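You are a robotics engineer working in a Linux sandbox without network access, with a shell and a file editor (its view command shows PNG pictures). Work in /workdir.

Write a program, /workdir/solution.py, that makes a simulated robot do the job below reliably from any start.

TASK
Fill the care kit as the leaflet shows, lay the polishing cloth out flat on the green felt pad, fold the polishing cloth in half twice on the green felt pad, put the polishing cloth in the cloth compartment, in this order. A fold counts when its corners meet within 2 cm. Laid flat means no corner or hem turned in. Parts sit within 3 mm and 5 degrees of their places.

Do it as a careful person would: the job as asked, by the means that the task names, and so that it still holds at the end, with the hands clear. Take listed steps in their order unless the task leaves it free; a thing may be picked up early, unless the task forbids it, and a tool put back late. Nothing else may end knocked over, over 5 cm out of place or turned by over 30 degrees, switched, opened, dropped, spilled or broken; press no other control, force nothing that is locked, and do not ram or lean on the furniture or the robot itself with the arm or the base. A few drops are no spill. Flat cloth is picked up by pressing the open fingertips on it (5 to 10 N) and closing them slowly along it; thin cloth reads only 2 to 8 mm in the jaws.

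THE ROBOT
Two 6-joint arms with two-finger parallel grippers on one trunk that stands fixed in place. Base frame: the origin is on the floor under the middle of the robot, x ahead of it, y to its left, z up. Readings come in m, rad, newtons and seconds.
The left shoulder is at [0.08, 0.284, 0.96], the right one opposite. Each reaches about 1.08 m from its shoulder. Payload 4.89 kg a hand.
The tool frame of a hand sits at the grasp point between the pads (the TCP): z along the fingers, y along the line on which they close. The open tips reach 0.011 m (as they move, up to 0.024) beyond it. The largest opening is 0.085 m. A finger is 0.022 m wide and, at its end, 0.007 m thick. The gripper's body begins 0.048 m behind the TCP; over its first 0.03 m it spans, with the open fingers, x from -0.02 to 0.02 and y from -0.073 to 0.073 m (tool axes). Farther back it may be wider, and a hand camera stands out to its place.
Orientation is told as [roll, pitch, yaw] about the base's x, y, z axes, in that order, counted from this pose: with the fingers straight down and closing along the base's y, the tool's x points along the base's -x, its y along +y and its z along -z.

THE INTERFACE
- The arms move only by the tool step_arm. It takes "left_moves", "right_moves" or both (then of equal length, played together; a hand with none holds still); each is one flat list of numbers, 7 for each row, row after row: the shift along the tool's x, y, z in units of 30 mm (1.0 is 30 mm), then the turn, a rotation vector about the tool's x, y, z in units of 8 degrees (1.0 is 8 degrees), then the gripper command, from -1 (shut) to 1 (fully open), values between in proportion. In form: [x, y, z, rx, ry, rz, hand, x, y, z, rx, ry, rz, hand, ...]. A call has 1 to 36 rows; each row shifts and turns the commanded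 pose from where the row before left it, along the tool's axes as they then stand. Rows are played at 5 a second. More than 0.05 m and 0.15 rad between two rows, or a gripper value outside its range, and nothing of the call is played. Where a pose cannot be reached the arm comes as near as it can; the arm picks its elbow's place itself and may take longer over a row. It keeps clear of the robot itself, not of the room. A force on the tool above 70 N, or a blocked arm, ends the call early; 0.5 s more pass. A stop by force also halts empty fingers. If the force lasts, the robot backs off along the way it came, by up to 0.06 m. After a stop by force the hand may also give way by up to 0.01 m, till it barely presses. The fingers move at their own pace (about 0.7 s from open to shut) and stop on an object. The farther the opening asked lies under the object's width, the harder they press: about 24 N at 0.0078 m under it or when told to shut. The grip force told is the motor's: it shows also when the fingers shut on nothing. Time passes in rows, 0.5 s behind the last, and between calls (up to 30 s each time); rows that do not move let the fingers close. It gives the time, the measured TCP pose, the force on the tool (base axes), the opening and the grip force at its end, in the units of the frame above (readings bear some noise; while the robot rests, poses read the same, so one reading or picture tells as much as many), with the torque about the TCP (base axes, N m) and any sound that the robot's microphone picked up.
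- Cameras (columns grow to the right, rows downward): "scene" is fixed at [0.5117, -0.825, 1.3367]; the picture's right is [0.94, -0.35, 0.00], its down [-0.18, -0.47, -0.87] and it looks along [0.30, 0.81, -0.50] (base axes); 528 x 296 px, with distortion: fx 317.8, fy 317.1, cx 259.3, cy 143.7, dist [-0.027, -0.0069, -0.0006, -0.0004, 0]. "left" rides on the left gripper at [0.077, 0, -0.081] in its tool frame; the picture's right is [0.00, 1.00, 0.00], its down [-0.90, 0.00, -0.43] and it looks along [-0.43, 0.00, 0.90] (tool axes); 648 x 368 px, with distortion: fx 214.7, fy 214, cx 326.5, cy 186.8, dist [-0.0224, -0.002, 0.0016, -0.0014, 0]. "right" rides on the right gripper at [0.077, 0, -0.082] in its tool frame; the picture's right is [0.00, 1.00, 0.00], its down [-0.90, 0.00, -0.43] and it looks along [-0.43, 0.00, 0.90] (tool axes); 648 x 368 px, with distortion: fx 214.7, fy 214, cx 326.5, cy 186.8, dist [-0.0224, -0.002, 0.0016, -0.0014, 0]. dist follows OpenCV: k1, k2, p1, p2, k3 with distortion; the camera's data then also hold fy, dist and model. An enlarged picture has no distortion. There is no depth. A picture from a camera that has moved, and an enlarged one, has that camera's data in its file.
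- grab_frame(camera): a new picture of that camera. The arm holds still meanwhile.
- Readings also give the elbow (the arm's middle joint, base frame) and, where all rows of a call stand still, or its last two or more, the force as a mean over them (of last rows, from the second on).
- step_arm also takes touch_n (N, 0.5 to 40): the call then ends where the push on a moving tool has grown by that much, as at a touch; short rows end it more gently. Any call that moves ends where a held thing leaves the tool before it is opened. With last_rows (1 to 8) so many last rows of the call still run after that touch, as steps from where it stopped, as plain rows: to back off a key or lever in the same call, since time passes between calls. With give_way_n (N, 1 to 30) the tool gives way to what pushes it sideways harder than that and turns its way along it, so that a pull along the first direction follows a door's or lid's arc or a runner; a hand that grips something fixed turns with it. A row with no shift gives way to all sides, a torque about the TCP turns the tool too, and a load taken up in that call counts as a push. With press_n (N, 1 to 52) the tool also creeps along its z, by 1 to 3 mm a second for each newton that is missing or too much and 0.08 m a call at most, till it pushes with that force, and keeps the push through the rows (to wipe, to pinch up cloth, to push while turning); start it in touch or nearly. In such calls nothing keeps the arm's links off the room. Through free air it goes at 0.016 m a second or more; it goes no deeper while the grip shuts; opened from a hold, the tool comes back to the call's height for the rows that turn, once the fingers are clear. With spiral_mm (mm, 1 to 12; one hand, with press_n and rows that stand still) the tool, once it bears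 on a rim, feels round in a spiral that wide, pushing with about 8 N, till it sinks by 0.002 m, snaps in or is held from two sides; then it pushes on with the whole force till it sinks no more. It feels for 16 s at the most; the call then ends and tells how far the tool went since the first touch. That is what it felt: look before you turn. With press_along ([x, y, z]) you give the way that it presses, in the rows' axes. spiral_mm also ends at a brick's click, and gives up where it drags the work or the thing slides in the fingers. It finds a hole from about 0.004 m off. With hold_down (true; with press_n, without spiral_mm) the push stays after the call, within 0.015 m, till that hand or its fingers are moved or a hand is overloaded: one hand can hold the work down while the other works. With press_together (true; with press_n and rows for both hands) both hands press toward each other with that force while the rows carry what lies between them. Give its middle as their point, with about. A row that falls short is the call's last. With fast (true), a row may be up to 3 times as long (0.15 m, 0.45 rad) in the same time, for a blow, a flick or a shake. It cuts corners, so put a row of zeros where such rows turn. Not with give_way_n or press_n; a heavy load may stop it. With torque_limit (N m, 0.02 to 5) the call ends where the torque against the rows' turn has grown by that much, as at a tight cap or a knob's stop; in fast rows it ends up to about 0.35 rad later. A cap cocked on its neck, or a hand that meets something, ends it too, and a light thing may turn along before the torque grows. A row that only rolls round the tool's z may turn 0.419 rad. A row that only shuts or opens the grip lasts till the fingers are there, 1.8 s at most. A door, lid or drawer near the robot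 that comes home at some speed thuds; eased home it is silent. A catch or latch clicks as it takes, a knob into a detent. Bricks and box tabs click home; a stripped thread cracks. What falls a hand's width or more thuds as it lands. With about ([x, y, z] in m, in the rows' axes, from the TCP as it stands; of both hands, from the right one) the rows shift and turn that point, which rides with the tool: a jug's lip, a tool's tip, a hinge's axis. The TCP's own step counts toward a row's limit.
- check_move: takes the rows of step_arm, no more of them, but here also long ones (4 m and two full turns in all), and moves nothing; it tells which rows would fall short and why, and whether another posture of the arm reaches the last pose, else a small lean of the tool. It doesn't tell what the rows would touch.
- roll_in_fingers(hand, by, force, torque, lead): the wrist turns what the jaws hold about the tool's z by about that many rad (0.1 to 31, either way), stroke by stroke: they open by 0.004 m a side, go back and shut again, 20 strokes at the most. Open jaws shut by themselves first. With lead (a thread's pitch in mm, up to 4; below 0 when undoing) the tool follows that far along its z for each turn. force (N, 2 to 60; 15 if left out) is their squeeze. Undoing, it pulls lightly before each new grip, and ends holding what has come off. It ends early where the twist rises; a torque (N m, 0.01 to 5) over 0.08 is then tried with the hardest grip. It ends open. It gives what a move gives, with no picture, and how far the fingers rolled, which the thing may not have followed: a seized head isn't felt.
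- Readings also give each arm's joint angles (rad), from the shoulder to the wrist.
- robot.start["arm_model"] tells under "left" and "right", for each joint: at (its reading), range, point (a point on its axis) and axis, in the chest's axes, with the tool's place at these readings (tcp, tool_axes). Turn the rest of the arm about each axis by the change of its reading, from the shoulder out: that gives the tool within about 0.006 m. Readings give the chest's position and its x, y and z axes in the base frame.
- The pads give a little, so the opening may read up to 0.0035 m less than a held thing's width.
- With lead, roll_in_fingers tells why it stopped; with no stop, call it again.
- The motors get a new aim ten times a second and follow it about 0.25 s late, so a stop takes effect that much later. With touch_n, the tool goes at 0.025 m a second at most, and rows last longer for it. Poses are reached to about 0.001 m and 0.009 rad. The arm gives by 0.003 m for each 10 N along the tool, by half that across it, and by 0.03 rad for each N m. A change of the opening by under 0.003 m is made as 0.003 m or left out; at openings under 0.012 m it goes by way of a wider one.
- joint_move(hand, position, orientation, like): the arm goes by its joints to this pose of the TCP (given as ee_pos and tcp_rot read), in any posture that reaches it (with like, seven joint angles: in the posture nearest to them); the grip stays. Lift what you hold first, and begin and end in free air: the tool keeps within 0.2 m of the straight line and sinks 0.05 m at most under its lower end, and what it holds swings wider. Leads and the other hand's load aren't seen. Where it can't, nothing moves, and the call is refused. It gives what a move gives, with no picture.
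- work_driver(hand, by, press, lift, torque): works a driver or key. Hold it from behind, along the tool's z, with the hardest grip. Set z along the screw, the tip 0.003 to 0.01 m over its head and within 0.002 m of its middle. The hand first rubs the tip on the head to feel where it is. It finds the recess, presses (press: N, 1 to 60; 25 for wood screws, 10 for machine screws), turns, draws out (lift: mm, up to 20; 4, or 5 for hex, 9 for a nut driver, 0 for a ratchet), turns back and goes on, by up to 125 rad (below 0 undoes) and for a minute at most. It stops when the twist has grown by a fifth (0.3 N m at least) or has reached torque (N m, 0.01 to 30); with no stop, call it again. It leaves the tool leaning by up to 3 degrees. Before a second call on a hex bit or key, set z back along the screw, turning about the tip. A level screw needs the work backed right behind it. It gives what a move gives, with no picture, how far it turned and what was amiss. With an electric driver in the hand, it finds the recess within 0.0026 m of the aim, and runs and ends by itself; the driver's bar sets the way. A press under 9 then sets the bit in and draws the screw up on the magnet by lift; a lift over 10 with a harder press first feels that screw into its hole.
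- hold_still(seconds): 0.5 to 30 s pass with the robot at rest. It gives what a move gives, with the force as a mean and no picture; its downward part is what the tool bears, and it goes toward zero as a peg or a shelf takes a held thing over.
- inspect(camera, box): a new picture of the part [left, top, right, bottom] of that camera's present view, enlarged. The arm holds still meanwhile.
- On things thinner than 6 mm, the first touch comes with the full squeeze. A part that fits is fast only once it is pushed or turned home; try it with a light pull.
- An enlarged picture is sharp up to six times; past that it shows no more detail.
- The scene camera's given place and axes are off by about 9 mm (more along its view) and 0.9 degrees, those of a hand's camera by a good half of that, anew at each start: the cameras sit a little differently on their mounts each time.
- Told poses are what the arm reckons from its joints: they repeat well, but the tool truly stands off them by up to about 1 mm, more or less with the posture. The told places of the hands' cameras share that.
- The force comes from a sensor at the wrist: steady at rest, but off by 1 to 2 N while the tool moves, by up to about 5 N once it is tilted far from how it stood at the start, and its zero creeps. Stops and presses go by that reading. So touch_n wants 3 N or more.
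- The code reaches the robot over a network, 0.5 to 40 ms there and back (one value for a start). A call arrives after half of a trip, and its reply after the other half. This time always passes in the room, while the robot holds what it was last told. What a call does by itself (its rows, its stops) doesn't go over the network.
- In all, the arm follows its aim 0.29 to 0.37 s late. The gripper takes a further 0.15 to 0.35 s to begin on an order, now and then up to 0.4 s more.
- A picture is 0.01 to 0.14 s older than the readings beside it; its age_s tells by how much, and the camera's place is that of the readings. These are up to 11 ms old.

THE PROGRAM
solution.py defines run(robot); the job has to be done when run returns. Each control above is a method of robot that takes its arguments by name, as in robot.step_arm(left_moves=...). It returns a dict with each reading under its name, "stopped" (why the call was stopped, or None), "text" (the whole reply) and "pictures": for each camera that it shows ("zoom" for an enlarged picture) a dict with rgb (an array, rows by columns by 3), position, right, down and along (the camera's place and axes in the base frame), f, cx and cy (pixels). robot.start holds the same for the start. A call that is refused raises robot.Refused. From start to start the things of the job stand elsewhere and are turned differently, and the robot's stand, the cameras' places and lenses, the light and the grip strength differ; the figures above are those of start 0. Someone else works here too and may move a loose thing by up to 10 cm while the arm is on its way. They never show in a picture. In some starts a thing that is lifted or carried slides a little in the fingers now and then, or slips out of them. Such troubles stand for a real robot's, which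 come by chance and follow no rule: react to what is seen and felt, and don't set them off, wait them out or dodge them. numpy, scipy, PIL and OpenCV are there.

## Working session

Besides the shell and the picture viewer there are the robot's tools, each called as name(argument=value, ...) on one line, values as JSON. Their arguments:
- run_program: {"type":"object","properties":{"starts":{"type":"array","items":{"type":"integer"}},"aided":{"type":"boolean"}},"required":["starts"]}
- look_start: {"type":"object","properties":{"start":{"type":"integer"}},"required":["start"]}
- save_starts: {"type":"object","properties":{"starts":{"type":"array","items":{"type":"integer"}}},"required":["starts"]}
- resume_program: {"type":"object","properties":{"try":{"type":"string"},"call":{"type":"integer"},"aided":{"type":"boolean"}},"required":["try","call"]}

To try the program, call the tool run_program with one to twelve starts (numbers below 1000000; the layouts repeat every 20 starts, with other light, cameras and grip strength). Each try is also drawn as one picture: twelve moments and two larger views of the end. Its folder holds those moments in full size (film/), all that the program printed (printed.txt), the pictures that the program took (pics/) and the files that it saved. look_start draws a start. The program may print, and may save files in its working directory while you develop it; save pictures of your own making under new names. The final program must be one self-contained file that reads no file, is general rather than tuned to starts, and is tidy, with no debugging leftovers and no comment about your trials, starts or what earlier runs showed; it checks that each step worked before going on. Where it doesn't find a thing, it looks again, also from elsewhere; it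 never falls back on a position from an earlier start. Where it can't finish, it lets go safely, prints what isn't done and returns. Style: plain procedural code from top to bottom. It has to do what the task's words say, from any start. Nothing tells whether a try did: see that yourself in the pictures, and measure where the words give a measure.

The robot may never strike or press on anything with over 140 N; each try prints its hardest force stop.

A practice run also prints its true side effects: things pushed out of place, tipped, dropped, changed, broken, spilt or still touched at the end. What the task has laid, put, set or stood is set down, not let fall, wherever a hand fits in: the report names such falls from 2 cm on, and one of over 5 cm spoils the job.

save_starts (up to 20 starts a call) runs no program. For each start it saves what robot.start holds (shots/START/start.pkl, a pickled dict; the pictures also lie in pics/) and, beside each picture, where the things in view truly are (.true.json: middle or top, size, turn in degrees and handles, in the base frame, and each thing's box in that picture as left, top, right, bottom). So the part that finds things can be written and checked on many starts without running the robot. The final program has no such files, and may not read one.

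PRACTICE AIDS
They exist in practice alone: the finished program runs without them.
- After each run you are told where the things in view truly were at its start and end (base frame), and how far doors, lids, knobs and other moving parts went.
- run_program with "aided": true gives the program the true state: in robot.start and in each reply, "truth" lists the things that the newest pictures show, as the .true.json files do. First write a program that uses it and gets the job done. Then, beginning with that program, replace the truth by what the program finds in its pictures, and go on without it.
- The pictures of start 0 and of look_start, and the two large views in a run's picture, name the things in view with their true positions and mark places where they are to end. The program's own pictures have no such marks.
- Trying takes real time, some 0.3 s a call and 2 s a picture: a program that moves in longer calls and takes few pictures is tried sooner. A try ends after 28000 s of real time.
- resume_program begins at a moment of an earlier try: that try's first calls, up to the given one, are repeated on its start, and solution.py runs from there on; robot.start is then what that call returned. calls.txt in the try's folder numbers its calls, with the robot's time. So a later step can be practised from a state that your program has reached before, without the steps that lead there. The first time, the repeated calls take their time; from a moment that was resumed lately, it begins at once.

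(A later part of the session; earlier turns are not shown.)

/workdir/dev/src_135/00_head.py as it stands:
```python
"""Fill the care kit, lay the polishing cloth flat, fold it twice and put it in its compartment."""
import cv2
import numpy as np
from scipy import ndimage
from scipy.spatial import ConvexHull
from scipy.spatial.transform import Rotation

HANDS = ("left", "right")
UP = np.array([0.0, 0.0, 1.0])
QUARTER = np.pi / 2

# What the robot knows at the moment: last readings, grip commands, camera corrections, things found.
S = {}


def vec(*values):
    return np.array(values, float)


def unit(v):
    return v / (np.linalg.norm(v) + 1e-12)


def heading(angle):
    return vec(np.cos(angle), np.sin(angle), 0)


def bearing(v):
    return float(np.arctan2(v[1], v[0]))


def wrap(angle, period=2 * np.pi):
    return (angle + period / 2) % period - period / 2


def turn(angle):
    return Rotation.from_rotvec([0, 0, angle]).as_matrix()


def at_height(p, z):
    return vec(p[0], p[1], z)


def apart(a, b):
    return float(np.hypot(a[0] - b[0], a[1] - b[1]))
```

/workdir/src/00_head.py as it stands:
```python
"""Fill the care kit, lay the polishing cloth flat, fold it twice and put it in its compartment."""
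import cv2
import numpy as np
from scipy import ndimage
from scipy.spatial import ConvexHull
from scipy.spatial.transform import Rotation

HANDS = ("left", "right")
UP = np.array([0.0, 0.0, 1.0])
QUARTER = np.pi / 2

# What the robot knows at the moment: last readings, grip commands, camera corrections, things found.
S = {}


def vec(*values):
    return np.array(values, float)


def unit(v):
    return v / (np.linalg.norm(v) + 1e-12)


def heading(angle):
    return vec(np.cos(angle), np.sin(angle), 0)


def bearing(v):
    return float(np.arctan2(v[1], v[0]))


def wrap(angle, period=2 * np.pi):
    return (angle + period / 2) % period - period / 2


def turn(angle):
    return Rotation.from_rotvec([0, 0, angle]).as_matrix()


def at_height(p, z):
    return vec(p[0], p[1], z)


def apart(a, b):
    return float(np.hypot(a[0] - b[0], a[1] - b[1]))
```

View /workdir/v/a.png

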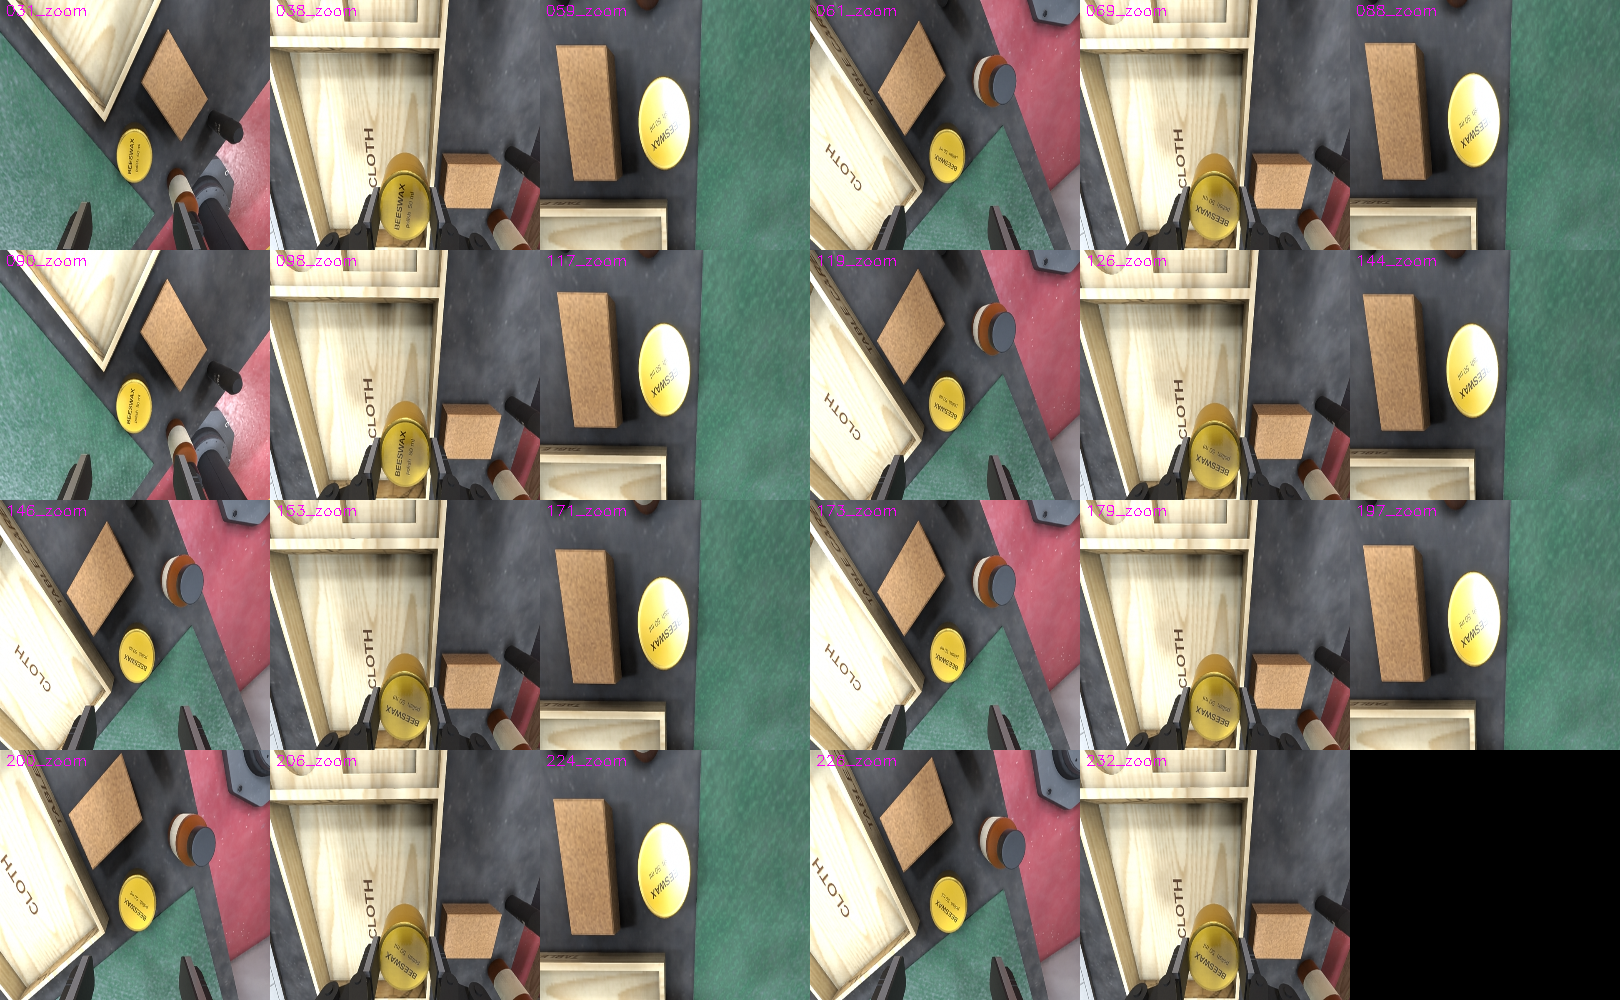

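View /workdir/runs/142_start542/film.png

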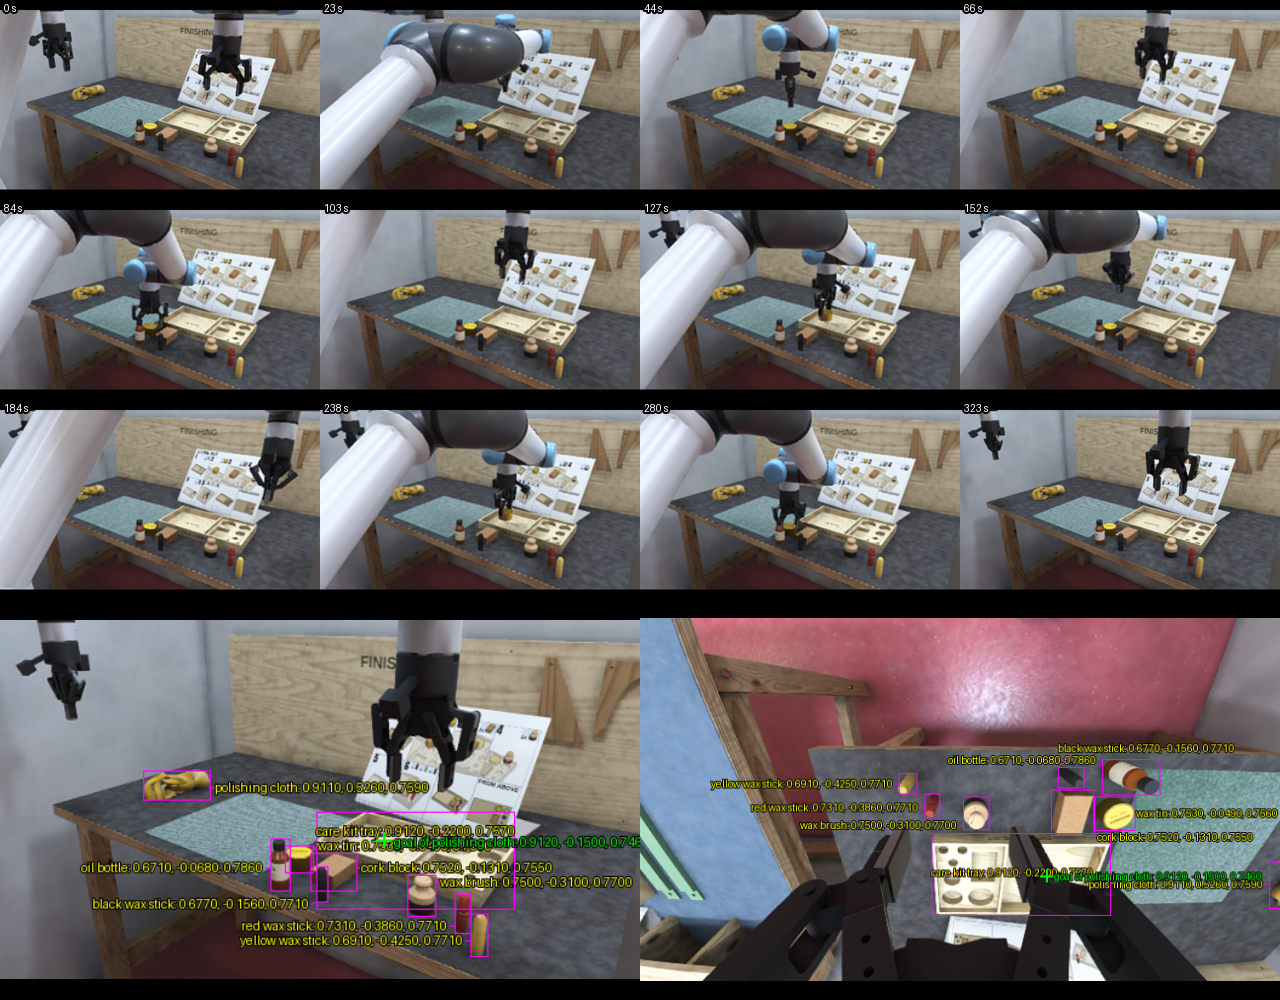

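```bash
cd /workdir; grep -n "def carry_part" -B30 -A26 src/40_kit.py | cut -d- -f2- | cut -c1-130; grep -n "def find_and_pack" -A30 src/40_kit.py | cut -d- -f2-; python3 - <<'E'
import cv2,glob,numpy as np
rows=[]
for s in (536,538,539,543):
    fs=sorted(glob.glob(f'runs/142_start{s}/pics/*zoom.png'))[:40]
    ims=[cv2.resize(cv2.imread(f),(140,130)) for f in fs]
    for im,f in zip(ims,fs): cv2.putText(im,str(s)+' '+f[-12:-9],(3,12),0,0.4,(255,0,255),1)
    ims+=[ims[0]*0]*(42-len(ims))
    rows+=[np.hstack(ims[i:i+14]) for i in range(0,42,14)]
cv2.imwrite('v/a.png',np.vstack(rows))
E
```

```text
    return grasp_pose(name, pocket_place(name) + (0, 0, 0, grasp["end"]), grasp)


def move_load(q, step):
    """Move the right hand with a part in it. Returns whether the part is still held as it was."""
    width = opening("right")
    if move("right", q, step=step) and opening("right") > width - 0.003:
        return True
    set_grip(["right"], 0)
    return False


def has_load():
    return S["grip"]["right"] == 0 and opening("right") > 0.005


def carry(name, q, load, lowest):
    """Bring the held part over a pose, just so high that its box (in the tool's axes) clears what is on the way.

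    lowest is the fingertips' height with that box on the table. Returns whether the part is still held.
    """
    start, width, near = here("right"), opening("right"), obstacles(but=name)
    unseen = [height_of(other) for other in PARTS if other not in (name, *S["packed"], *S["loose"])]
    for z in lowest + np.arange(max([TRAY_SIZE[2], *unseen]) + 0.007, 0.12, 0.003):
        a, b = at_level(start, max(z, start[2])), at_level(q, z)
        if min(clearance(a + (b - a) * k, width, near, [load]) for k in np.linspace(0.1, 0.9, 25)) > 0.006:
            break
    return move_load(a, 0.02) and move_load(b, 0.03)


183:def carry_part(name, grasp, q):
    """Carry an upright part, with room for it to slide down in the jaws."""
    part = PARTS[name]
    half = np.max(part["size"]) / 2 + abs(grasp["along"])
    slide = height_of(name) - part["hold"]
    sag = min(slide, 0.022) - 0.005 if holds_part(grasp) else slide
    load = ((-half, 0, -0.03), (half, half, part["hold"] + sag + half * abs(grasp["lean"])))
    return carry(name, q, load, grasp_pose(name, vec(0, 0, S["table"] + sag, 0), grasp)[2])


def track_tray(pic, hidden=()):
    """Follow the tray, which lies loose, in a picture. False if it is no longer close to its place."""
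    masked = without([pic], packed_shapes() + loose_shapes() + list(hidden))
    fits = [fit_edges(masked, S["tray"], tray_model, reaches) for reaches in ((0.003, 0.002), (0.008, 0.004, 0.002))]
    place, met = max(fits, key=lambda fit: fit[1])
    if met > 0.6:
        S["tray"] = place
    return met > 0.6


def lower_onto(q):
    """Go straight down on a pose till the hand or its load touches. Returns how far short of it that is."""
    start = shifted(q, (here("right")[2] - q[2]) * UP)
    move("right", start, step=0.02)
    settle("right", start)
    move("right", shifted(q, -0.003 * UP), step=0.003, touch_n=4)
    return here("right")[2] - q[2]
401:def find_and_pack(name):
    misses, S["failed"] = 0, []
    for attempt in range(8):
        if (attempt or name not in S["loose"]) and search_for(name, misses):
            misses = 0
            continue
        grasp = pick_part(name, attempt > 1) if name in S["loose"] else None
        misses = 0 if grasp else misses + 1
        done = grasp and pack_part(name, grasp, PROBES if attempt > 1 else PROBES[:9])
        rise("right", S["table"] + HOVER)
        if done:
            return
    raise Stuck(f"the {name} could not be packed")


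def fill_kit():
    for aside in SIDE_STEPS:
        overview(aside)
        if len(S["loose"]) == len(PARTS):
            break
    missing = list(PARTS)
    for _ in range(2):
        for name in missing:
            find_and_pack(name)
        missing = empty_pockets()
        if not missing:
            return
        S["packed"] = [name for name in PARTS if name not in missing]
    raise Stuck(f"the {missing[0]} does not stay in its pocket")
```

View /workdir/v/a.png

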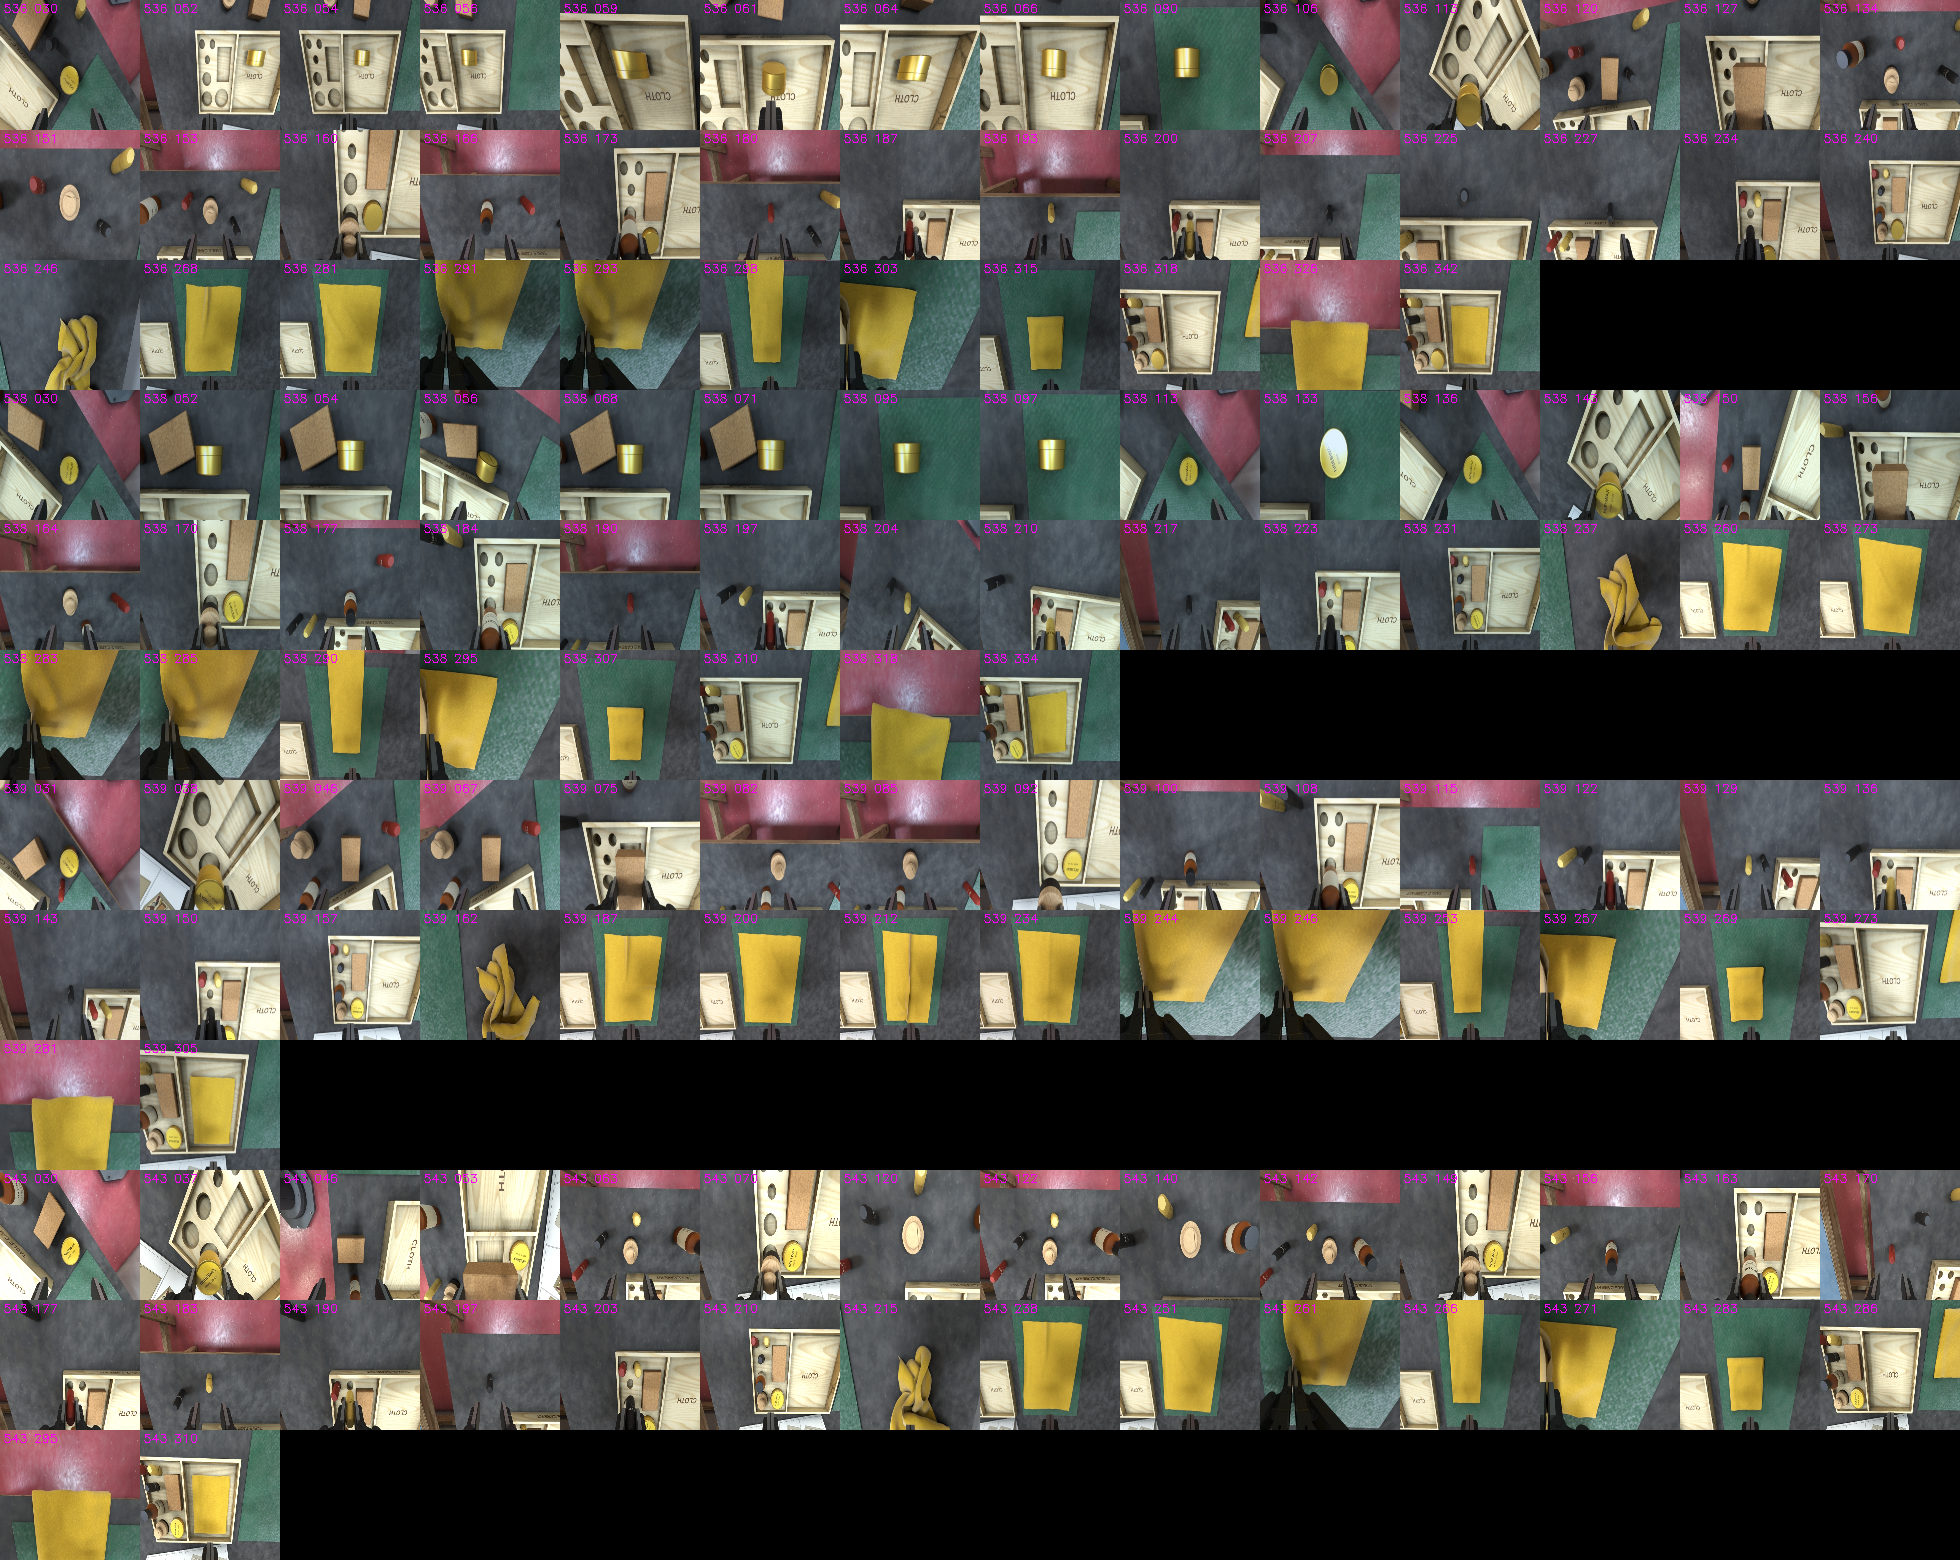

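```bash
cd /workdir; python3 - <<'E'
import cv2,glob,numpy as np
fs=['runs/142_start536/pics/%s_zoom.png'%k for k in ('090','106','240')]+['runs/142_start538/pics/%s_zoom.png'%k for k in ('097','231')]+sorted(glob.glob('runs/142_start542/pics/0[012]*_right.png'))[1:8]
ims=[cv2.resize(cv2.imread(f),(480,360)) for f in fs]
for im,f in zip(ims,fs): cv2.putText(im,f[14:17]+f[-14:],(3,14),0,0.5,(255,0,255),1)
ims+=[ims[0]*0]*(12-len(ims))
cv2.imwrite('v/a.png',np.vstack([np.hstack(ims[i:i+4]) for i in range(0,12,4)]))
E
sed -n 1,175p src/30_find.py | grep -n "def tray_model" -A95 | cut -d- -f2- | cut -c1-130; cat src/35_survey.py | sed -n 1,158p | cut -c1-125
```

```text
64:def tray_model(pic, place):
    """The tray's outline where it is plain to see, the inner edges of its rims and its empty pockets."""
    wood = mix(pic, 0, 0, 1.1)
    points, normals = block_outline(pic, place, TRAY_SIZE)
    toward = (pic["eye"] - place[:3]) @ turn(place[3]) - points
    side_face = TRAY_SIZE[2] * (toward * normals).sum(1) / toward[:, 2]
    plain = (side_face < 0.0005) | (side_face > 0.012)
    edges = [(wood, points[plain], normals[plain], 0.3)]
    edges += [(-wood, *rectangle_edges(centre, size, TRAY_SIZE[2]), 0.15) for centre, size in TRAY_BAYS]
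    for name, centre in POCKETS.items():
        if name not in S["packed"]:
            edges.append((-wood, *outline(np.add(PARTS[name]["size"], PLAY), TRAY_PLATE, centre), 0.09))
    return edges


def find_pad(pic, table):
    """The pad's place, from one picture; its known size tells the table's height."""
    centre, cell = pic["eye"][:2] + (0.2, 0), 0.004
    for _ in range(2):
        plan = plan_view([pic], "felt", centre, 0.6, [table], cell, unseen=0.35)
        score, spot, yaw = best_match(plan, centre, cell, PAD_SIZE[:2], np.radians(range(-30, 31, 3)), 0.03)
        if score < 0.45:
            return None
        place, met = fit_edges([pic], vec(*spot, table, yaw), pad_model, (0.02, 0.01, 0.005), (0, 1, 2, 3))
        table = place[2]
    return place if met > 0.35 else None


def table_ends(pics, start, way, across, gap):
    """How far the table's top goes on from a point, along lines that lie side by side.

    What hides the top for less than the gap (mm) is taken for a thing that stands on it.
    """
    ahead = np.arange(0.008, 0.6, 0.001)
    lines = start + across[:, None, None] * np.cross(UP, way) + ahead[None, :, None] * way
    ends = []
    for pic in pics:
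        seen = sample(pic, pic["free"], lines) > 0.99
        top = seen & (sample(pic, likeness(pic, "table"), lines) > 0.5)
        beyond = ndimage.binary_opening(seen & ~top, np.ones((1, 5)))
        room = ndimage.binary_opening(~top, np.ones((1, gap)), border_value=1)
        edge = (beyond & room)[:, 1:] & top[:, :-1]
        ends += list(ahead[1:][edge.argmax(1)][edge.any(1)])
    return np.median(ends) if len(ends) > 8 else None


def find_tray(pics, near, half):
    """The tray's place near a point. Which end has the pockets is told while they are empty, and then kept."""
    cell, z = 0.003, S["table"] + TRAY_SIZE[2]
    plan = plan_view(pics, "pine", near, half + 0.22, [z], cell, unseen=0.4)
    allowed = np.abs(grid((0, 0), half + 0.22, 0, cell)).max(-1) < half
    score, spot, yaw = best_match(plan, near, cell, TRAY_SIZE[:2], np.radians(range(-45, 46, 3)), 0.02, allowed)
    first = S["tray"] is None
    yaws = [yaw, yaw + np.pi] if first else [S["tray"][3] + wrap(yaw - S["tray"][3], np.pi)]
    fits = [fit_edges(pics, vec(*spot, S["table"], yaw), tray_model, (0.016, 0.008, 0.004, 0.003),
                      (0, 1, 2, 3) if first else (0, 1, 3)) for yaw in yaws]
    place, met = max(fits, key=lambda fit: fit[1])
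    place[2] = S["table"]
    return place if score > 0.15 and met > (0.3 if first else 0.5) else None


def part_rings(name, rings=None, margin=0.0):
    """Points round a part at close heights, in its own frame, with their outward normals."""
    part = PARTS[name]
    heights, shares = np.transpose([part["shape"][k] for k in rings] if rings else part["shape"])
    levels = np.unique(np.r_[heights, np.arange(heights[0], heights[-1], 0.006)])
    found = [outline(np.multiply(part["size"], np.interp(z, heights, shares)) + 2 * margin, z) for z in levels]
    return np.concatenate([f[0] for f in found]), np.concatenate([f[1] for f in found])


def part_points(name, place, margin=0.0):
    return placed(place, part_rings(name, margin=margin)[0])


def without(pics, shapes):
    """The pictures with these convex things masked out."""
    pics = [dict(pic, free=pic["free"].copy()) for pic in pics]
    for pic in pics:
        for points in shapes:
            blot(pic, pic["free"], points)
    return pics


def tray_points(margin=0.0):
    half = np.divide(TRAY_SIZE, 2) + margin
    return placed(S["tray"], box_corners((-half[0], -half[1], 0), (half[0], half[1], TRAY_SIZE[2])))


def foot_height(spot):
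    on_pad = np.abs((at_height(spot, 0) - S["pad"][:3]) @ turn(S["pad"][3]))[:2].max() < PAD_SIZE[0] / 2
    return S["table"] + on_pad * PAD_SIZE[2]


def ground_height(points):
    """The height of the table or of the tray under these points."""
    local = ((points - S["tray"][:3]) @ turn(S["tray"][3]))[..., :2]
# ---------------------------------------------------------------- getting to know the bench

TOUCH_GAP = 0.0016


class Stuck(Exception):
    """The job cannot go on."""


def view_pose(hand, place, x, y, z, yaw=0.0, lean=0.0):
    return reachable(hand, placed(place, vec(x, y, z)), place[3] + yaw, lean * heading(place[3])[:2])


def look_down(hand, spot, height, size):
    """An enlarged picture of a place from straight above it, with the fingers shut."""
    move(hand, reachable(hand, vec(spot[0] + 0.1 * (0.3 - height), spot[1], S["table"] + height)), step=0.048, width=0)
    return look(hand, spot, size)


def park(hand):
    """Take a hand up and off to its own side."""
    q = here(hand)
    high = max(q[2], S["table"] + 0.2)
    side = S["pad"][1] + (0.36 if hand == "left" else -0.5)
    rest = pose(vec(S["edge"], side, S["table"] + 0.25))
    if not move(hand, reachable(hand, at_height(q, high), q[3]), rest, step=0.048):
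        move(hand, rest, step=0.048)


def sight_pad():
    pic = prepared(S["robot"].start["pictures"]["left"], "left", here("left"), opening("left"))
    for y, lean in ((0.2, (0, 0)), (0.3, (0.3, -0.3)), (0.4, (0.3, 0.3))):
        pad = find_pad(pic, 0.75)
        if pad is not None:
            return pad
        move("left", pose(vec(0.65, y, 1.1), 0, lean), width=0)
        S["grey"].clear()
        pic = look("left")
    raise Stuck("the felt pad was not found")


def feel_table():
    """The table's height, from a touch on the pad."""
    spot = placed(S["pad"], vec(-0.06, 0.05, 0))
    move("left", pose(spot + 0.04 * UP), step=0.048)
    move("left", pose(spot - 0.05 * UP), step=0.005, touch_n=3)
    if not touched():
        raise Stuck("the felt pad is not where it was seen")
    return here("left")[2] - PAD_SIZE[2] - TOUCH_GAP


def sight_tray(near):
    """The tray's place, seen from above a point or else from both sides of it."""
    for aside in (0.0, -0.15, 0.15):
        move("right", view_pose("right", vec(*near[:2], S["table"], 0), -0.15, aside, 0.24, 0, -0.1), step=0.048)
        tray = find_tray([look("right")], near, 0.25)
        if tray is not None:
            return tray
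    raise Stuck("the tray was not found")


def bench_middle():
    return S["tray"][:3] + (-0.08, -0.05, 0)


def overview(aside=0.0):
    """Three pictures of the table's front part, from which the loose parts are placed.

    Pictures from aside are also taken from farther forward, where they show the foot of the tray's wall.
    """
    pics = []
    tray = vec(*S["tray"][:3], 0)
    for y in sorted((0.08, -0.08, -0.24), key=lambda y: abs(tray[1] + y - here("right")[1])):
        q = view_pose("right", tray, 1.8 * abs(aside) - 0.15, y + aside, 0.22, 3 * aside, -0.2 - 2.5 * abs(aside))
        move("right", q, step=0.048, width=0)
        pics.append(look("right"))
    if S["end"] is None:
        start = vec(S["edge"] + 0.12, tray[1] - 0.18, S["table"])
        end = table_ends(pics, start, vec(0, -1, 0), np.linspace(-0.1, 0.1, 21), 90)
        S["end"] = start[1] - (end or 0.4)
    spot_parts(pics, bench_middle(), 0.45)
    return pics


def look_closely(spot, aside=(0, 0)):
    """An enlarged picture of a place on the bench, with the right hand's camera above it or off to a side."""
    move("right", reachable("right", at_height(spot, S["table"] + 0.145) + (0.077 + aside[0], aside[1], 0)),
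         step=0.048, width=0)
    return look("right", spot[:3], 0.2)


def sight_lying(pics, name):
    """The place of a part that has fallen on its side, or None.

    What looks like it is seen again from right above, where an upright part cannot pass for a lying one.
    """
    pics = without(pics, other_things(name))
    for _ in range(3):
        score, place = match_lying(pics, name, bench_middle(), 0.45)
        if score < 0.22:
            break
        pics = without(pics, [lying_points(name, place)])
        for _ in range(2):
            pic = without([look_closely(place)], other_things(name))[0]
            place, met = fit_lying(pic, name, match_lying([pic], name, place, 0.08)[1])
            score, upright = match_part([pic], name, place, 0.05)
            if score > 0.1 and fit_part(pic, name, upright)[1] > max(met, 0.85):
                S["loose"][name] = upright
                return None
            if met < 0.55:
                break
            if met > (0.73 if name in FLAT_PARTS else 0.6) and apart(place, pic["eye"]) < 0.025:
                return place
    return None


def calibrate(pics, place, model, reaches):
    """Fit a thing's place and the camera's mount error together, from new first guesses till the edges are met."""
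    hand, fits = pics[0]["hand"], []
    for shift in [np.zeros(3)] + [0.014 * heading(k * QUARTER / 2) for k in range(8)]:
        S["mount"][hand] = np.zeros(6)
        fits.append((*fit_edges(pics, place + (*shift, 0), model, reaches, mount_too=True), S["mount"][hand]))
        if fits[-1][1] > 0.75:
            break
    place, _, S["mount"][hand] = max(fits, key=lambda fit: fit[1])
    return place


def survey():
    """Find the pad, the table and the tray, and with them how the hand cameras truly sit."""
    S.update(packed=[], loose={}, tray=None, end=None)
    S["pad"] = sight_pad()
    move("left", view_pose("left", S["pad"], -0.06, 0, 0.24), step=0.048, width=0)
    S["grey"].clear()
    pics = {"left": [look("left")], "right": []}
    again = find_pad(pics["left"][0], S["pad"][2])
    S["pad"] = S["pad"] if again is None else again
    S["pad"][2] = S["table"] = feel_table()
    move("left", shifted(here("left"), 0.1 * UP), step=0.048)
    S["grip"]["right"] = 0
    S["tray"] = sight_tray(S["pad"][:3] + (0.05, -0.4, 0))
    for left, right in (((-0.04, 0.02, 0.22, 1.4), (-0.03, -0.10, 0.13, 1.4)),
                        ((-0.08, 0.10, 0.12, 0, 0.5), (-0.06, -0.08, 0.24, 0, 0.45)),
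                        ((-0.04, 0.00, 0.22, -1.5), (-0.03, -0.13, 0.13, -1.4))):
        follow({"left": [view_pose("left", S["pad"], *left)], "right": [view_pose("right", S["tray"], *right)]}, 0.048)
        for hand in HANDS:
            pics[hand].append(look(hand))
    S["pad"] = calibrate(pics["left"], S["pad"], pad_model, (0.035, 0.016, 0.008, 0.004))
    S["tray"] = calibrate(pics["right"], S["tray"], tray_model, (0.016, 0.008, 0.004, 0.003))
    rim = placed(S["pad"], vec(-PAD_SIZE[0] / 2, 0, 0))
    corrected = [aimed(pic, S["mount"]["left"]) for pic in pics["left"]]
    margin = table_ends(corrected, rim, vec(-1, 0, 0), np.linspace(-0.15, 0.15, 31), 10)
    if margin is None:
        raise Stuck("the table's front edge was not found")
    S["edge"] = rim[0] - margin
    park("left")
```

View /workdir/v/a.png

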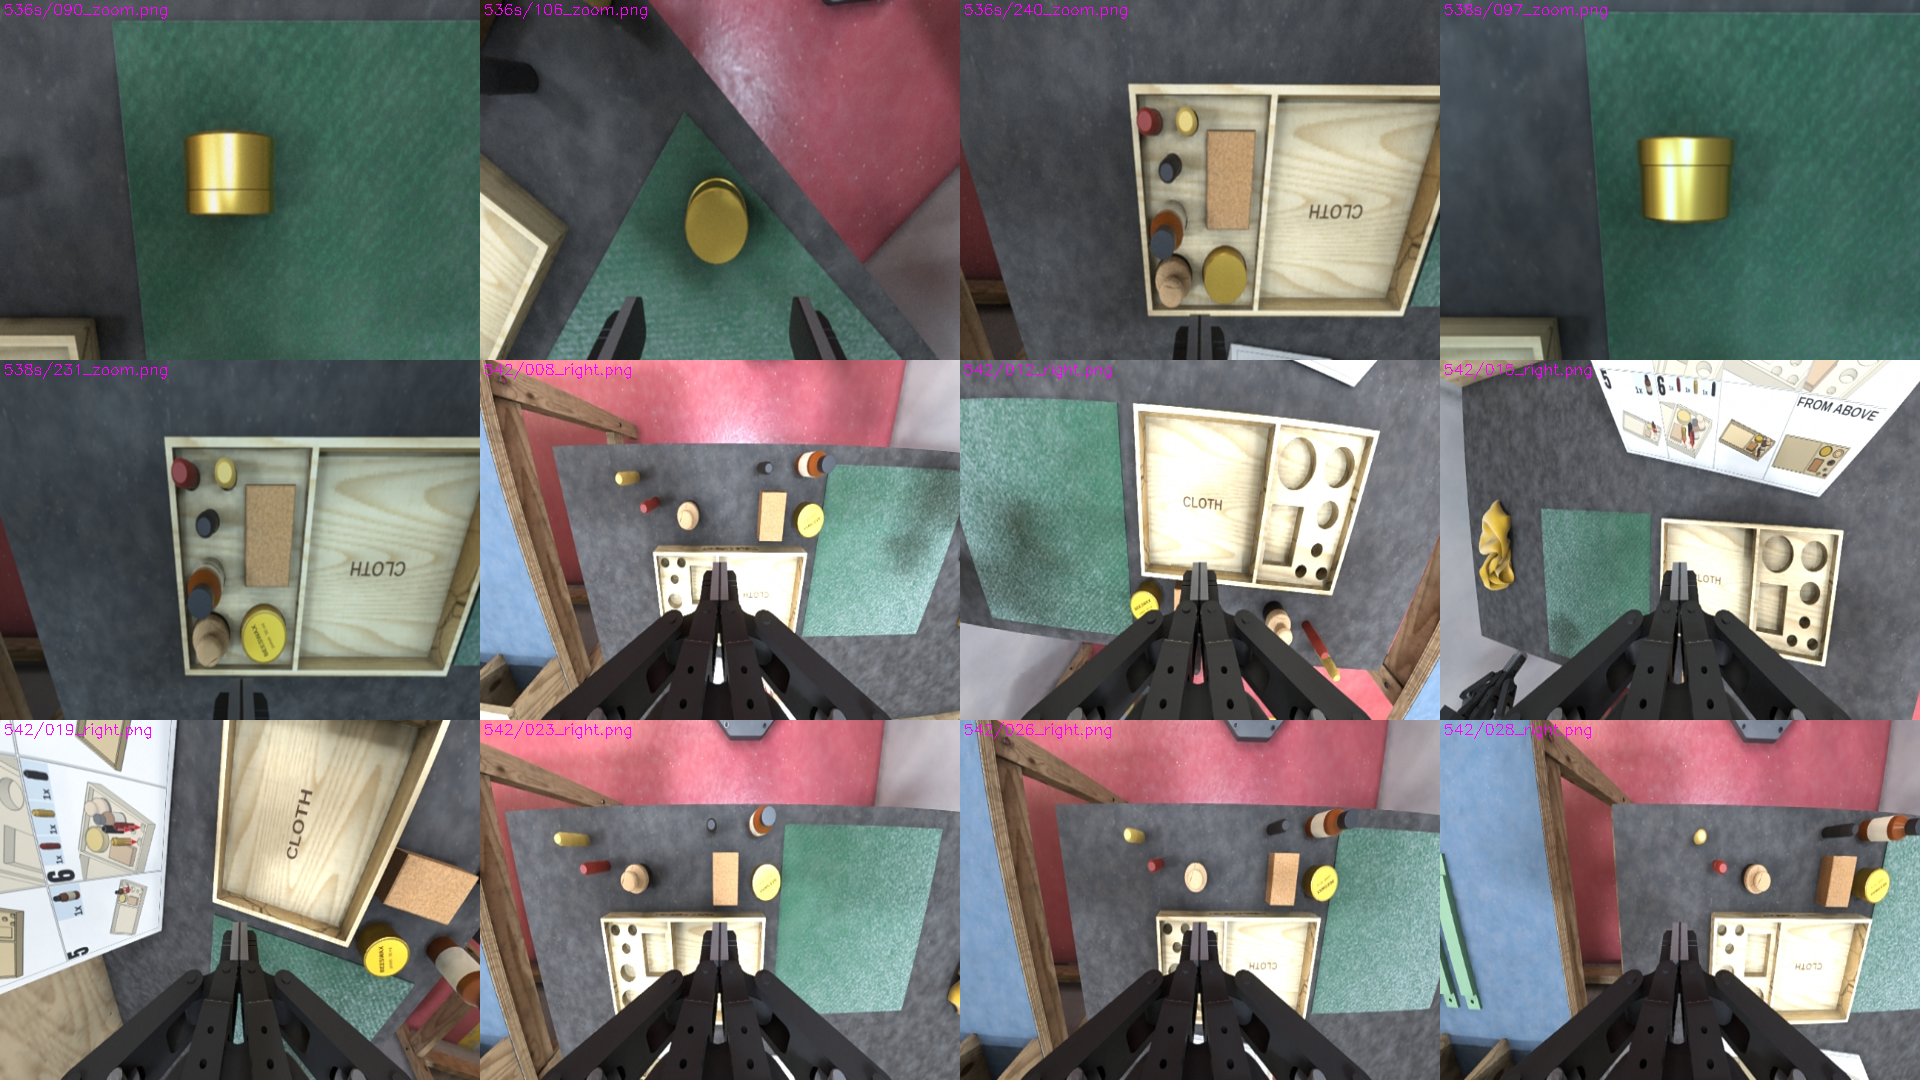

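```bash
cd /workdir; grep -n "^def lying_points" -B22 -A62 src/30_find.py | cut -d- -f2- | cut -c1-125; grep -n '"wax tin"' -A3 src/30_find.py src/00_head.py | head -14; grep -n "^def prepared" -A22 src/20_vision.py | cut -d- -f2-; grep -n "^def look" -A22 src/20_vision.py | cut -d- -f2-; grep -n "^def sample" -A8 src/20_vision.py | cut -d- -f2-;  grep -n "^def mix" -A6 src/20_vision.py | cut -d- -f2-; cat dev/sv.py | head -40; cat runs/142_start536/pics/090_zoom.json | head -c 900; nproc
```

```text
        seen = (sample(pic, pic["free"], cells) > 0.99) & on_bench(cells)
        plan = sample(pic, mix(pic, *EDGE_MIX[part["tone"]]), cells)
        ground = np.max([ndimage.grey_opening(np.where(seen, plan, unseen), size)
                         for size, unseen in (((wide, wide), 9), ((1, long), -9), ((long, 1), -9))], 0)
        shown, count = shown + seen * np.clip((plan - ground) / 0.6, 0, 1), count + seen
    score, spot, yaw = best_match(ndimage.grey_closing(shown / np.maximum(count, 1), 5), centre, cell,
                                  (height_of(name), part["size"]), np.radians(range(0, 180, 6)), 0.008)
    return score, vec(*spot, foot_height(spot), yaw)


def lying_edges(name):
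    """Points and normals of a lying part's flanks and of the upper halves of its rings; x is toward its top."""
    heights, shares = np.transpose(PARTS[name]["shape"])
    radius, ends = PARTS[name]["size"] / 2, PARTS[name].get("ends", range(len(heights)))
    edges = [((x, side * radius * np.interp(x, heights, shares), 0), (0, side, 0))
             for x in np.arange(heights[ends[0]] + 0.002, heights[-1], 0.002) for side in (1, -1)]
    edges += [((heights[k], radius * shares[k] * np.sin(a), radius * shares[k] * np.cos(a)),
               (-1 if k == ends[0] else 1, 0, 0)) for k in ends for a in np.linspace(-1.2, 1.2, 9)]
    points, normals = np.swapaxes(edges, 0, 1)
    return points + (-heights[-1] / 2, 0, radius), normals


283:def lying_points(name, place):
    x, y, z = part_rings(name)[0].T
    return placed(place, np.column_stack([z - height_of(name) / 2, y, PARTS[name]["size"] / 2 - x]))


def seam_depth(pic, name, place):
    """How dark the line is at which a lying part's lid should begin."""
    if "seam" not in PARTS[name]:
        return 0.0
    radius, seam = PARTS[name]["size"] / 2, PARTS[name]["seam"] - height_of(name) / 2
    lines = np.array([[(seam + x, radius * np.sin(a), radius * (1 + np.cos(a))) for x in np.linspace(-0.002, 0.002, 21)]
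                      for a in np.linspace(-1.2, 1.2, 15)])
    profile = np.median(sample(pic, pic["tones"], placed(place, lines))[..., 2], 0)
    return min((ndimage.grey_closing(profile, 11) - profile).max(), 0.2)


def shoulder_tone(pic, name, place):
    """How much of the part's colour there is where a lying bottle's shoulder should be."""
    if "shoulder" not in PARTS[name]:
        return 0.0
    part = PARTS[name]
    points = [(x - height_of(name) / 2, y, 0.85 * part["size"])
              for x in np.linspace(*part["shoulder"], 7) for y in (-0.006, 0.006)]
    return sample(pic, likeness(pic, part["tone"]), placed(place, np.array(points))[None]).mean()


def fit_lying(pic, name, place):
    """A lying part's place, with the yaw toward its top, and the share of its edges that were met.

    Edges that are much fainter than its flanks are taken for those of its shadow.
    """
    image, (points, normals) = mix(pic, *EDGE_MIX[PARTS[name]["tone"]]), lying_edges(name)

    def fit(start, least, reaches):
        return fit_edges([pic], start, lambda *_: [(image, points, normals, least)], reaches)

    fits = []
    for yaw in (place[3], place[3] + np.pi):
        rough = fit(vec(*place[:3], yaw), 0.15, (0.008, 0.005, 0.003))[0]
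        falls = snap(pic, image, placed(rough, points), normals @ turn(rough[3]).T, 0.002)[1]
        least = np.clip(0.7 * np.median(falls), 0.15, 0.35)
        fits += [fit(rough + np.r_[by * heading(rough[3]), 0], least, (0.002, 0.002))
                 for by in np.linspace(-0.018, 0.018, 13)]
    worths = [met + seam_depth(pic, name, place) + 0.4 * shoulder_tone(pic, name, place) for place, met in fits]
    place, met = fits[np.argmax(worths)]
    tone = {"black": "shiny black", "lacquer": "yellow"}.get(PARTS[name]["tone"], PARTS[name]["tone"])
    coloured = sample(pic, likeness(pic, tone), placed(place, points - 0.0015 * normals)[None]).mean()
    return place, met * (coloured > 0.08)


def silhouette(pic, points):
    outside = np.ones_like(pic["free"])
    blot(pic, outside, points)
    return outside == 0


def known_places(but):
    places = {name: pocket_place(name) for name in S["packed"]}
    return places | {name: place for name, place in S["loose"].items() if name != but}


def foreign(pic, name):
    """Which pixels have this part's colour, or show neither the table, the pad, the tray nor a flat part's top."""
src/30_find.py:20:    "wax tin": dict(size=0.056, shape=((0, 0.95), (0.0215, 0.95), (0.023, 1), (0.030, 1), (0.031, 0.97)),
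src/30_find.py-21-                    shown=(2, 3), ends=(0, 4), seam=0.022,
src/30_find.py-22-                    tone="lacquer", levels=(0.030,), hold=0.019, width=0.056, waist=0.018),
src/30_find.py-23-    "cork block": dict(size=(0.080, 0.050), shape=((0, 1), (0.030, 1)), shown=(0, 1),
--
src/30_find.py:35:FLAT_PARTS = ("wax tin", "cork block")
src/30_find.py-36-
src/30_find.py-37-# For each colour, how well a part has to stand out, and the mix of red, green and blue that shows its edge.
src/30_find.py-38-LEAST_MATCH = {"lacquer": 0.29, "yellow": 0.12, "cork": 0.42, "beech": 0.32, "brown": 0.2, "red": 0.24, "black": 0.15}
--
src/30_find.py:44:    "wax tin": (0.058, -0.070), "cork block": (-0.030, -0.068), "wax brush": (0.060, -0.135),
src/30_find.py-45-    "oil bottle": (0.004, -0.135), "red wax stick": (-0.076, -0.151),
src/30_find.py-46-    "yellow wax stick": (-0.076, -0.113), "black wax stick": (-0.043, -0.132),
src/30_find.py-47-}
99:def prepared(pic, hand, q, width):
    """A hand camera's picture, with its colours balanced and a mask of what the fingers leave free."""
    pic = aimed(pic, S["mount"][hand])
    free = np.ones(pic["rgb"].shape[:2], np.float32)
    for low, high in finger_boxes(width):
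        for side in (1, -1):
            corners = box_corners(np.subtract(low, 0.003), np.add(high, 0.003)) * (1, side, 1)
            blot(pic, free, q[:3] + corners @ tool_axes(q).T)
    colour = cv2.GaussianBlur(pic["rgb"].astype(np.float32), (0, 0), 0.7) + 4
    light = colour.mean(-1)
    dim = (free > 0) & (light > 30) & (light < 140)
    if hand not in S["grey"]:
        S["grey"][hand] = table_grey(colour[dim])
    relative = np.log(colour / S["grey"][hand])
    tones = np.dstack([relative[..., 0] - relative[..., 1], relative[..., 1] - relative[..., 2], relative.max(-1)])
    plain = dim & (np.abs(tones[..., :2]).max(-1) < 0.08)
    level = np.median(tones[..., 2][plain]) if plain.mean() > 0.03 else 0.0
    tones[..., 2] -= level
    burnt_out = colour[..., :2] > 250
    tones[..., :2] = np.where(burnt_out, np.maximum(tones[..., :2], (0.08, 0.14)), tones[..., :2])
    lost_red = (burnt_out[..., :1] & ~burnt_out[..., 1:]) * np.float32((0.15, 0, 0))
    balanced = np.exp(relative - level).astype(np.float32)
    return dict(pic, free=free, tones=tones.astype(np.float32), lost_red=lost_red, glare=burnt_out.all(-1),
145:def look(hand, at=None, size=None):
    """A picture from a hand; with a point and a size (m), an enlarged one of that place."""
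    if at is None:
        pic = S["robot"].grab_frame(camera=hand)["pictures"][hand]
    else:
        q = here(hand)
        axes = tool_axes(q)
        eye, view, lens, (rows, columns, _) = S["camera"][hand]
        camera = dict(lens, position=q[:3] + axes @ eye)
        camera.update(zip(("right", "down", "along"), (axes @ view).T))
        camera = aimed(camera, S["mount"][hand])
        rim = project(camera, at + size / 2 * np.array([heading(a) for a in np.arange(8) * np.pi / 4]))
        low = np.clip(rim.min(0), 0, (columns - 60, rows - 40))
        high = np.clip(rim.max(0), low + (60, 40), (columns, rows))
        pic = S["robot"].inspect(camera=hand, box=[int(v) for v in (*low, *high)])["pictures"]["zoom"]
    return prepared(pic, hand, here(hand), opening(hand))


def plan_view(pics, tone, centre, half, heights, cell, unseen=0.0, strict=False):
    """Map of where a colour stands at these heights; if strict, in every picture that sees the place."""
    least, total, count = 1.0, 0.0, 0
    for pic in pics:
        image = np.dstack([likeness(pic, tone) * pic["free"], pic["free"]])
65:def sample(pic, image, points):
    pixels = project(pic, points).astype(np.float32)
    flat = pixels.reshape(-1, pixels.shape[-2], 2)
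    values = cv2.remap(image, flat[..., 0], flat[..., 1], cv2.INTER_LINEAR)
    return values.reshape(pixels.shape[:-1] + image.shape[2:])


def grid(centre, half, z, cell):
    """Points of a level square; rows run along x and columns along y."""
141:def mix(pic, red, green, blue):
    return pic["balanced"] @ np.float32((red, green, blue))


def look(hand, at=None, size=None):
    """A picture from a hand; with a point and a size (m), an enlarged one of that place."""
    if at is None:
exec(open('dev/off.py').read())
for d in sorted(glob.glob(sys.argv[1])):
    fs=[f for f in sorted(glob.glob(d+'/00*.pkl')) if 'survey' in f or 'sight_tray' in f]
    if not os.path.exists(d+'/survey.state'): continue
    st=pickle.load(open(d+'/survey.state','rb'))
    raw=[pickle.load(open(f,'rb')) for f in fs]
    S.update(raw[-1]['S']); S['grey']={}; S['mount']={h:np.zeros(6) for h in HANDS}
    pics={h:[prepared(p,h,p['q'],p['width']) for p,f in zip(raw,fs) if p['hand']==h and ('survey' in f or prepared(p,h,p['q'],p['width']) is None)] for h in HANDS}
    S["pad"],m1 = fit_edges(pics["left"], S["pad"], pad_model, (0.02, 0.008, 0.004), mount_too=True)
    S["tray"],m2 = fit_edges(pics["right"], S["tray"], tray_model, (0.016, 0.008, 0.004, 0.003), mount_too=True)
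    rim = placed(S["pad"], vec(-PAD_SIZE[0] / 2, 0, 0))
    cor=[aimed(pic, S["mount"]["left"]) for pic in pics["left"]]
    m=table_ends(cor, rim, vec(-1, 0, 0), np.linspace(-0.15, 0.15, 31), 10)
    T={t['name']:t for p in raw for t in p['truth'] or []}
    pt=vec(*T['green felt pad']['top'][:2]); tt=vec(*T['care kit tray']['centre'][:2])
    print(d[5:], 'pad',np.round((S['pad'][:2]-pt)*1000,1), round(S['pad'][3],4), round(m1,2),'tray',np.round((S['tray'][:2]-tt)*1000,1), round(S['tray'][3],4), round(m2,2),'was',np.round((st['tray'][:2]-tt)*1000,1), 'edge', round((rim[0]-m-pt[0]+0.2)*1000,1), 'was', round((st['edge']-pt[0]+0.2)*1000,1))
{"position": [0.6906, 0.0174, 0.9874], "right": [0.0043, 1.0, -0.0028], "down": [0.9016, -0.0026, 0.4326], "along": [0.4326, -0.0043, -0.9016], "f": 447.9, "cx": 328.3, "cy": 403.1, "age_s": 0.016}2
```

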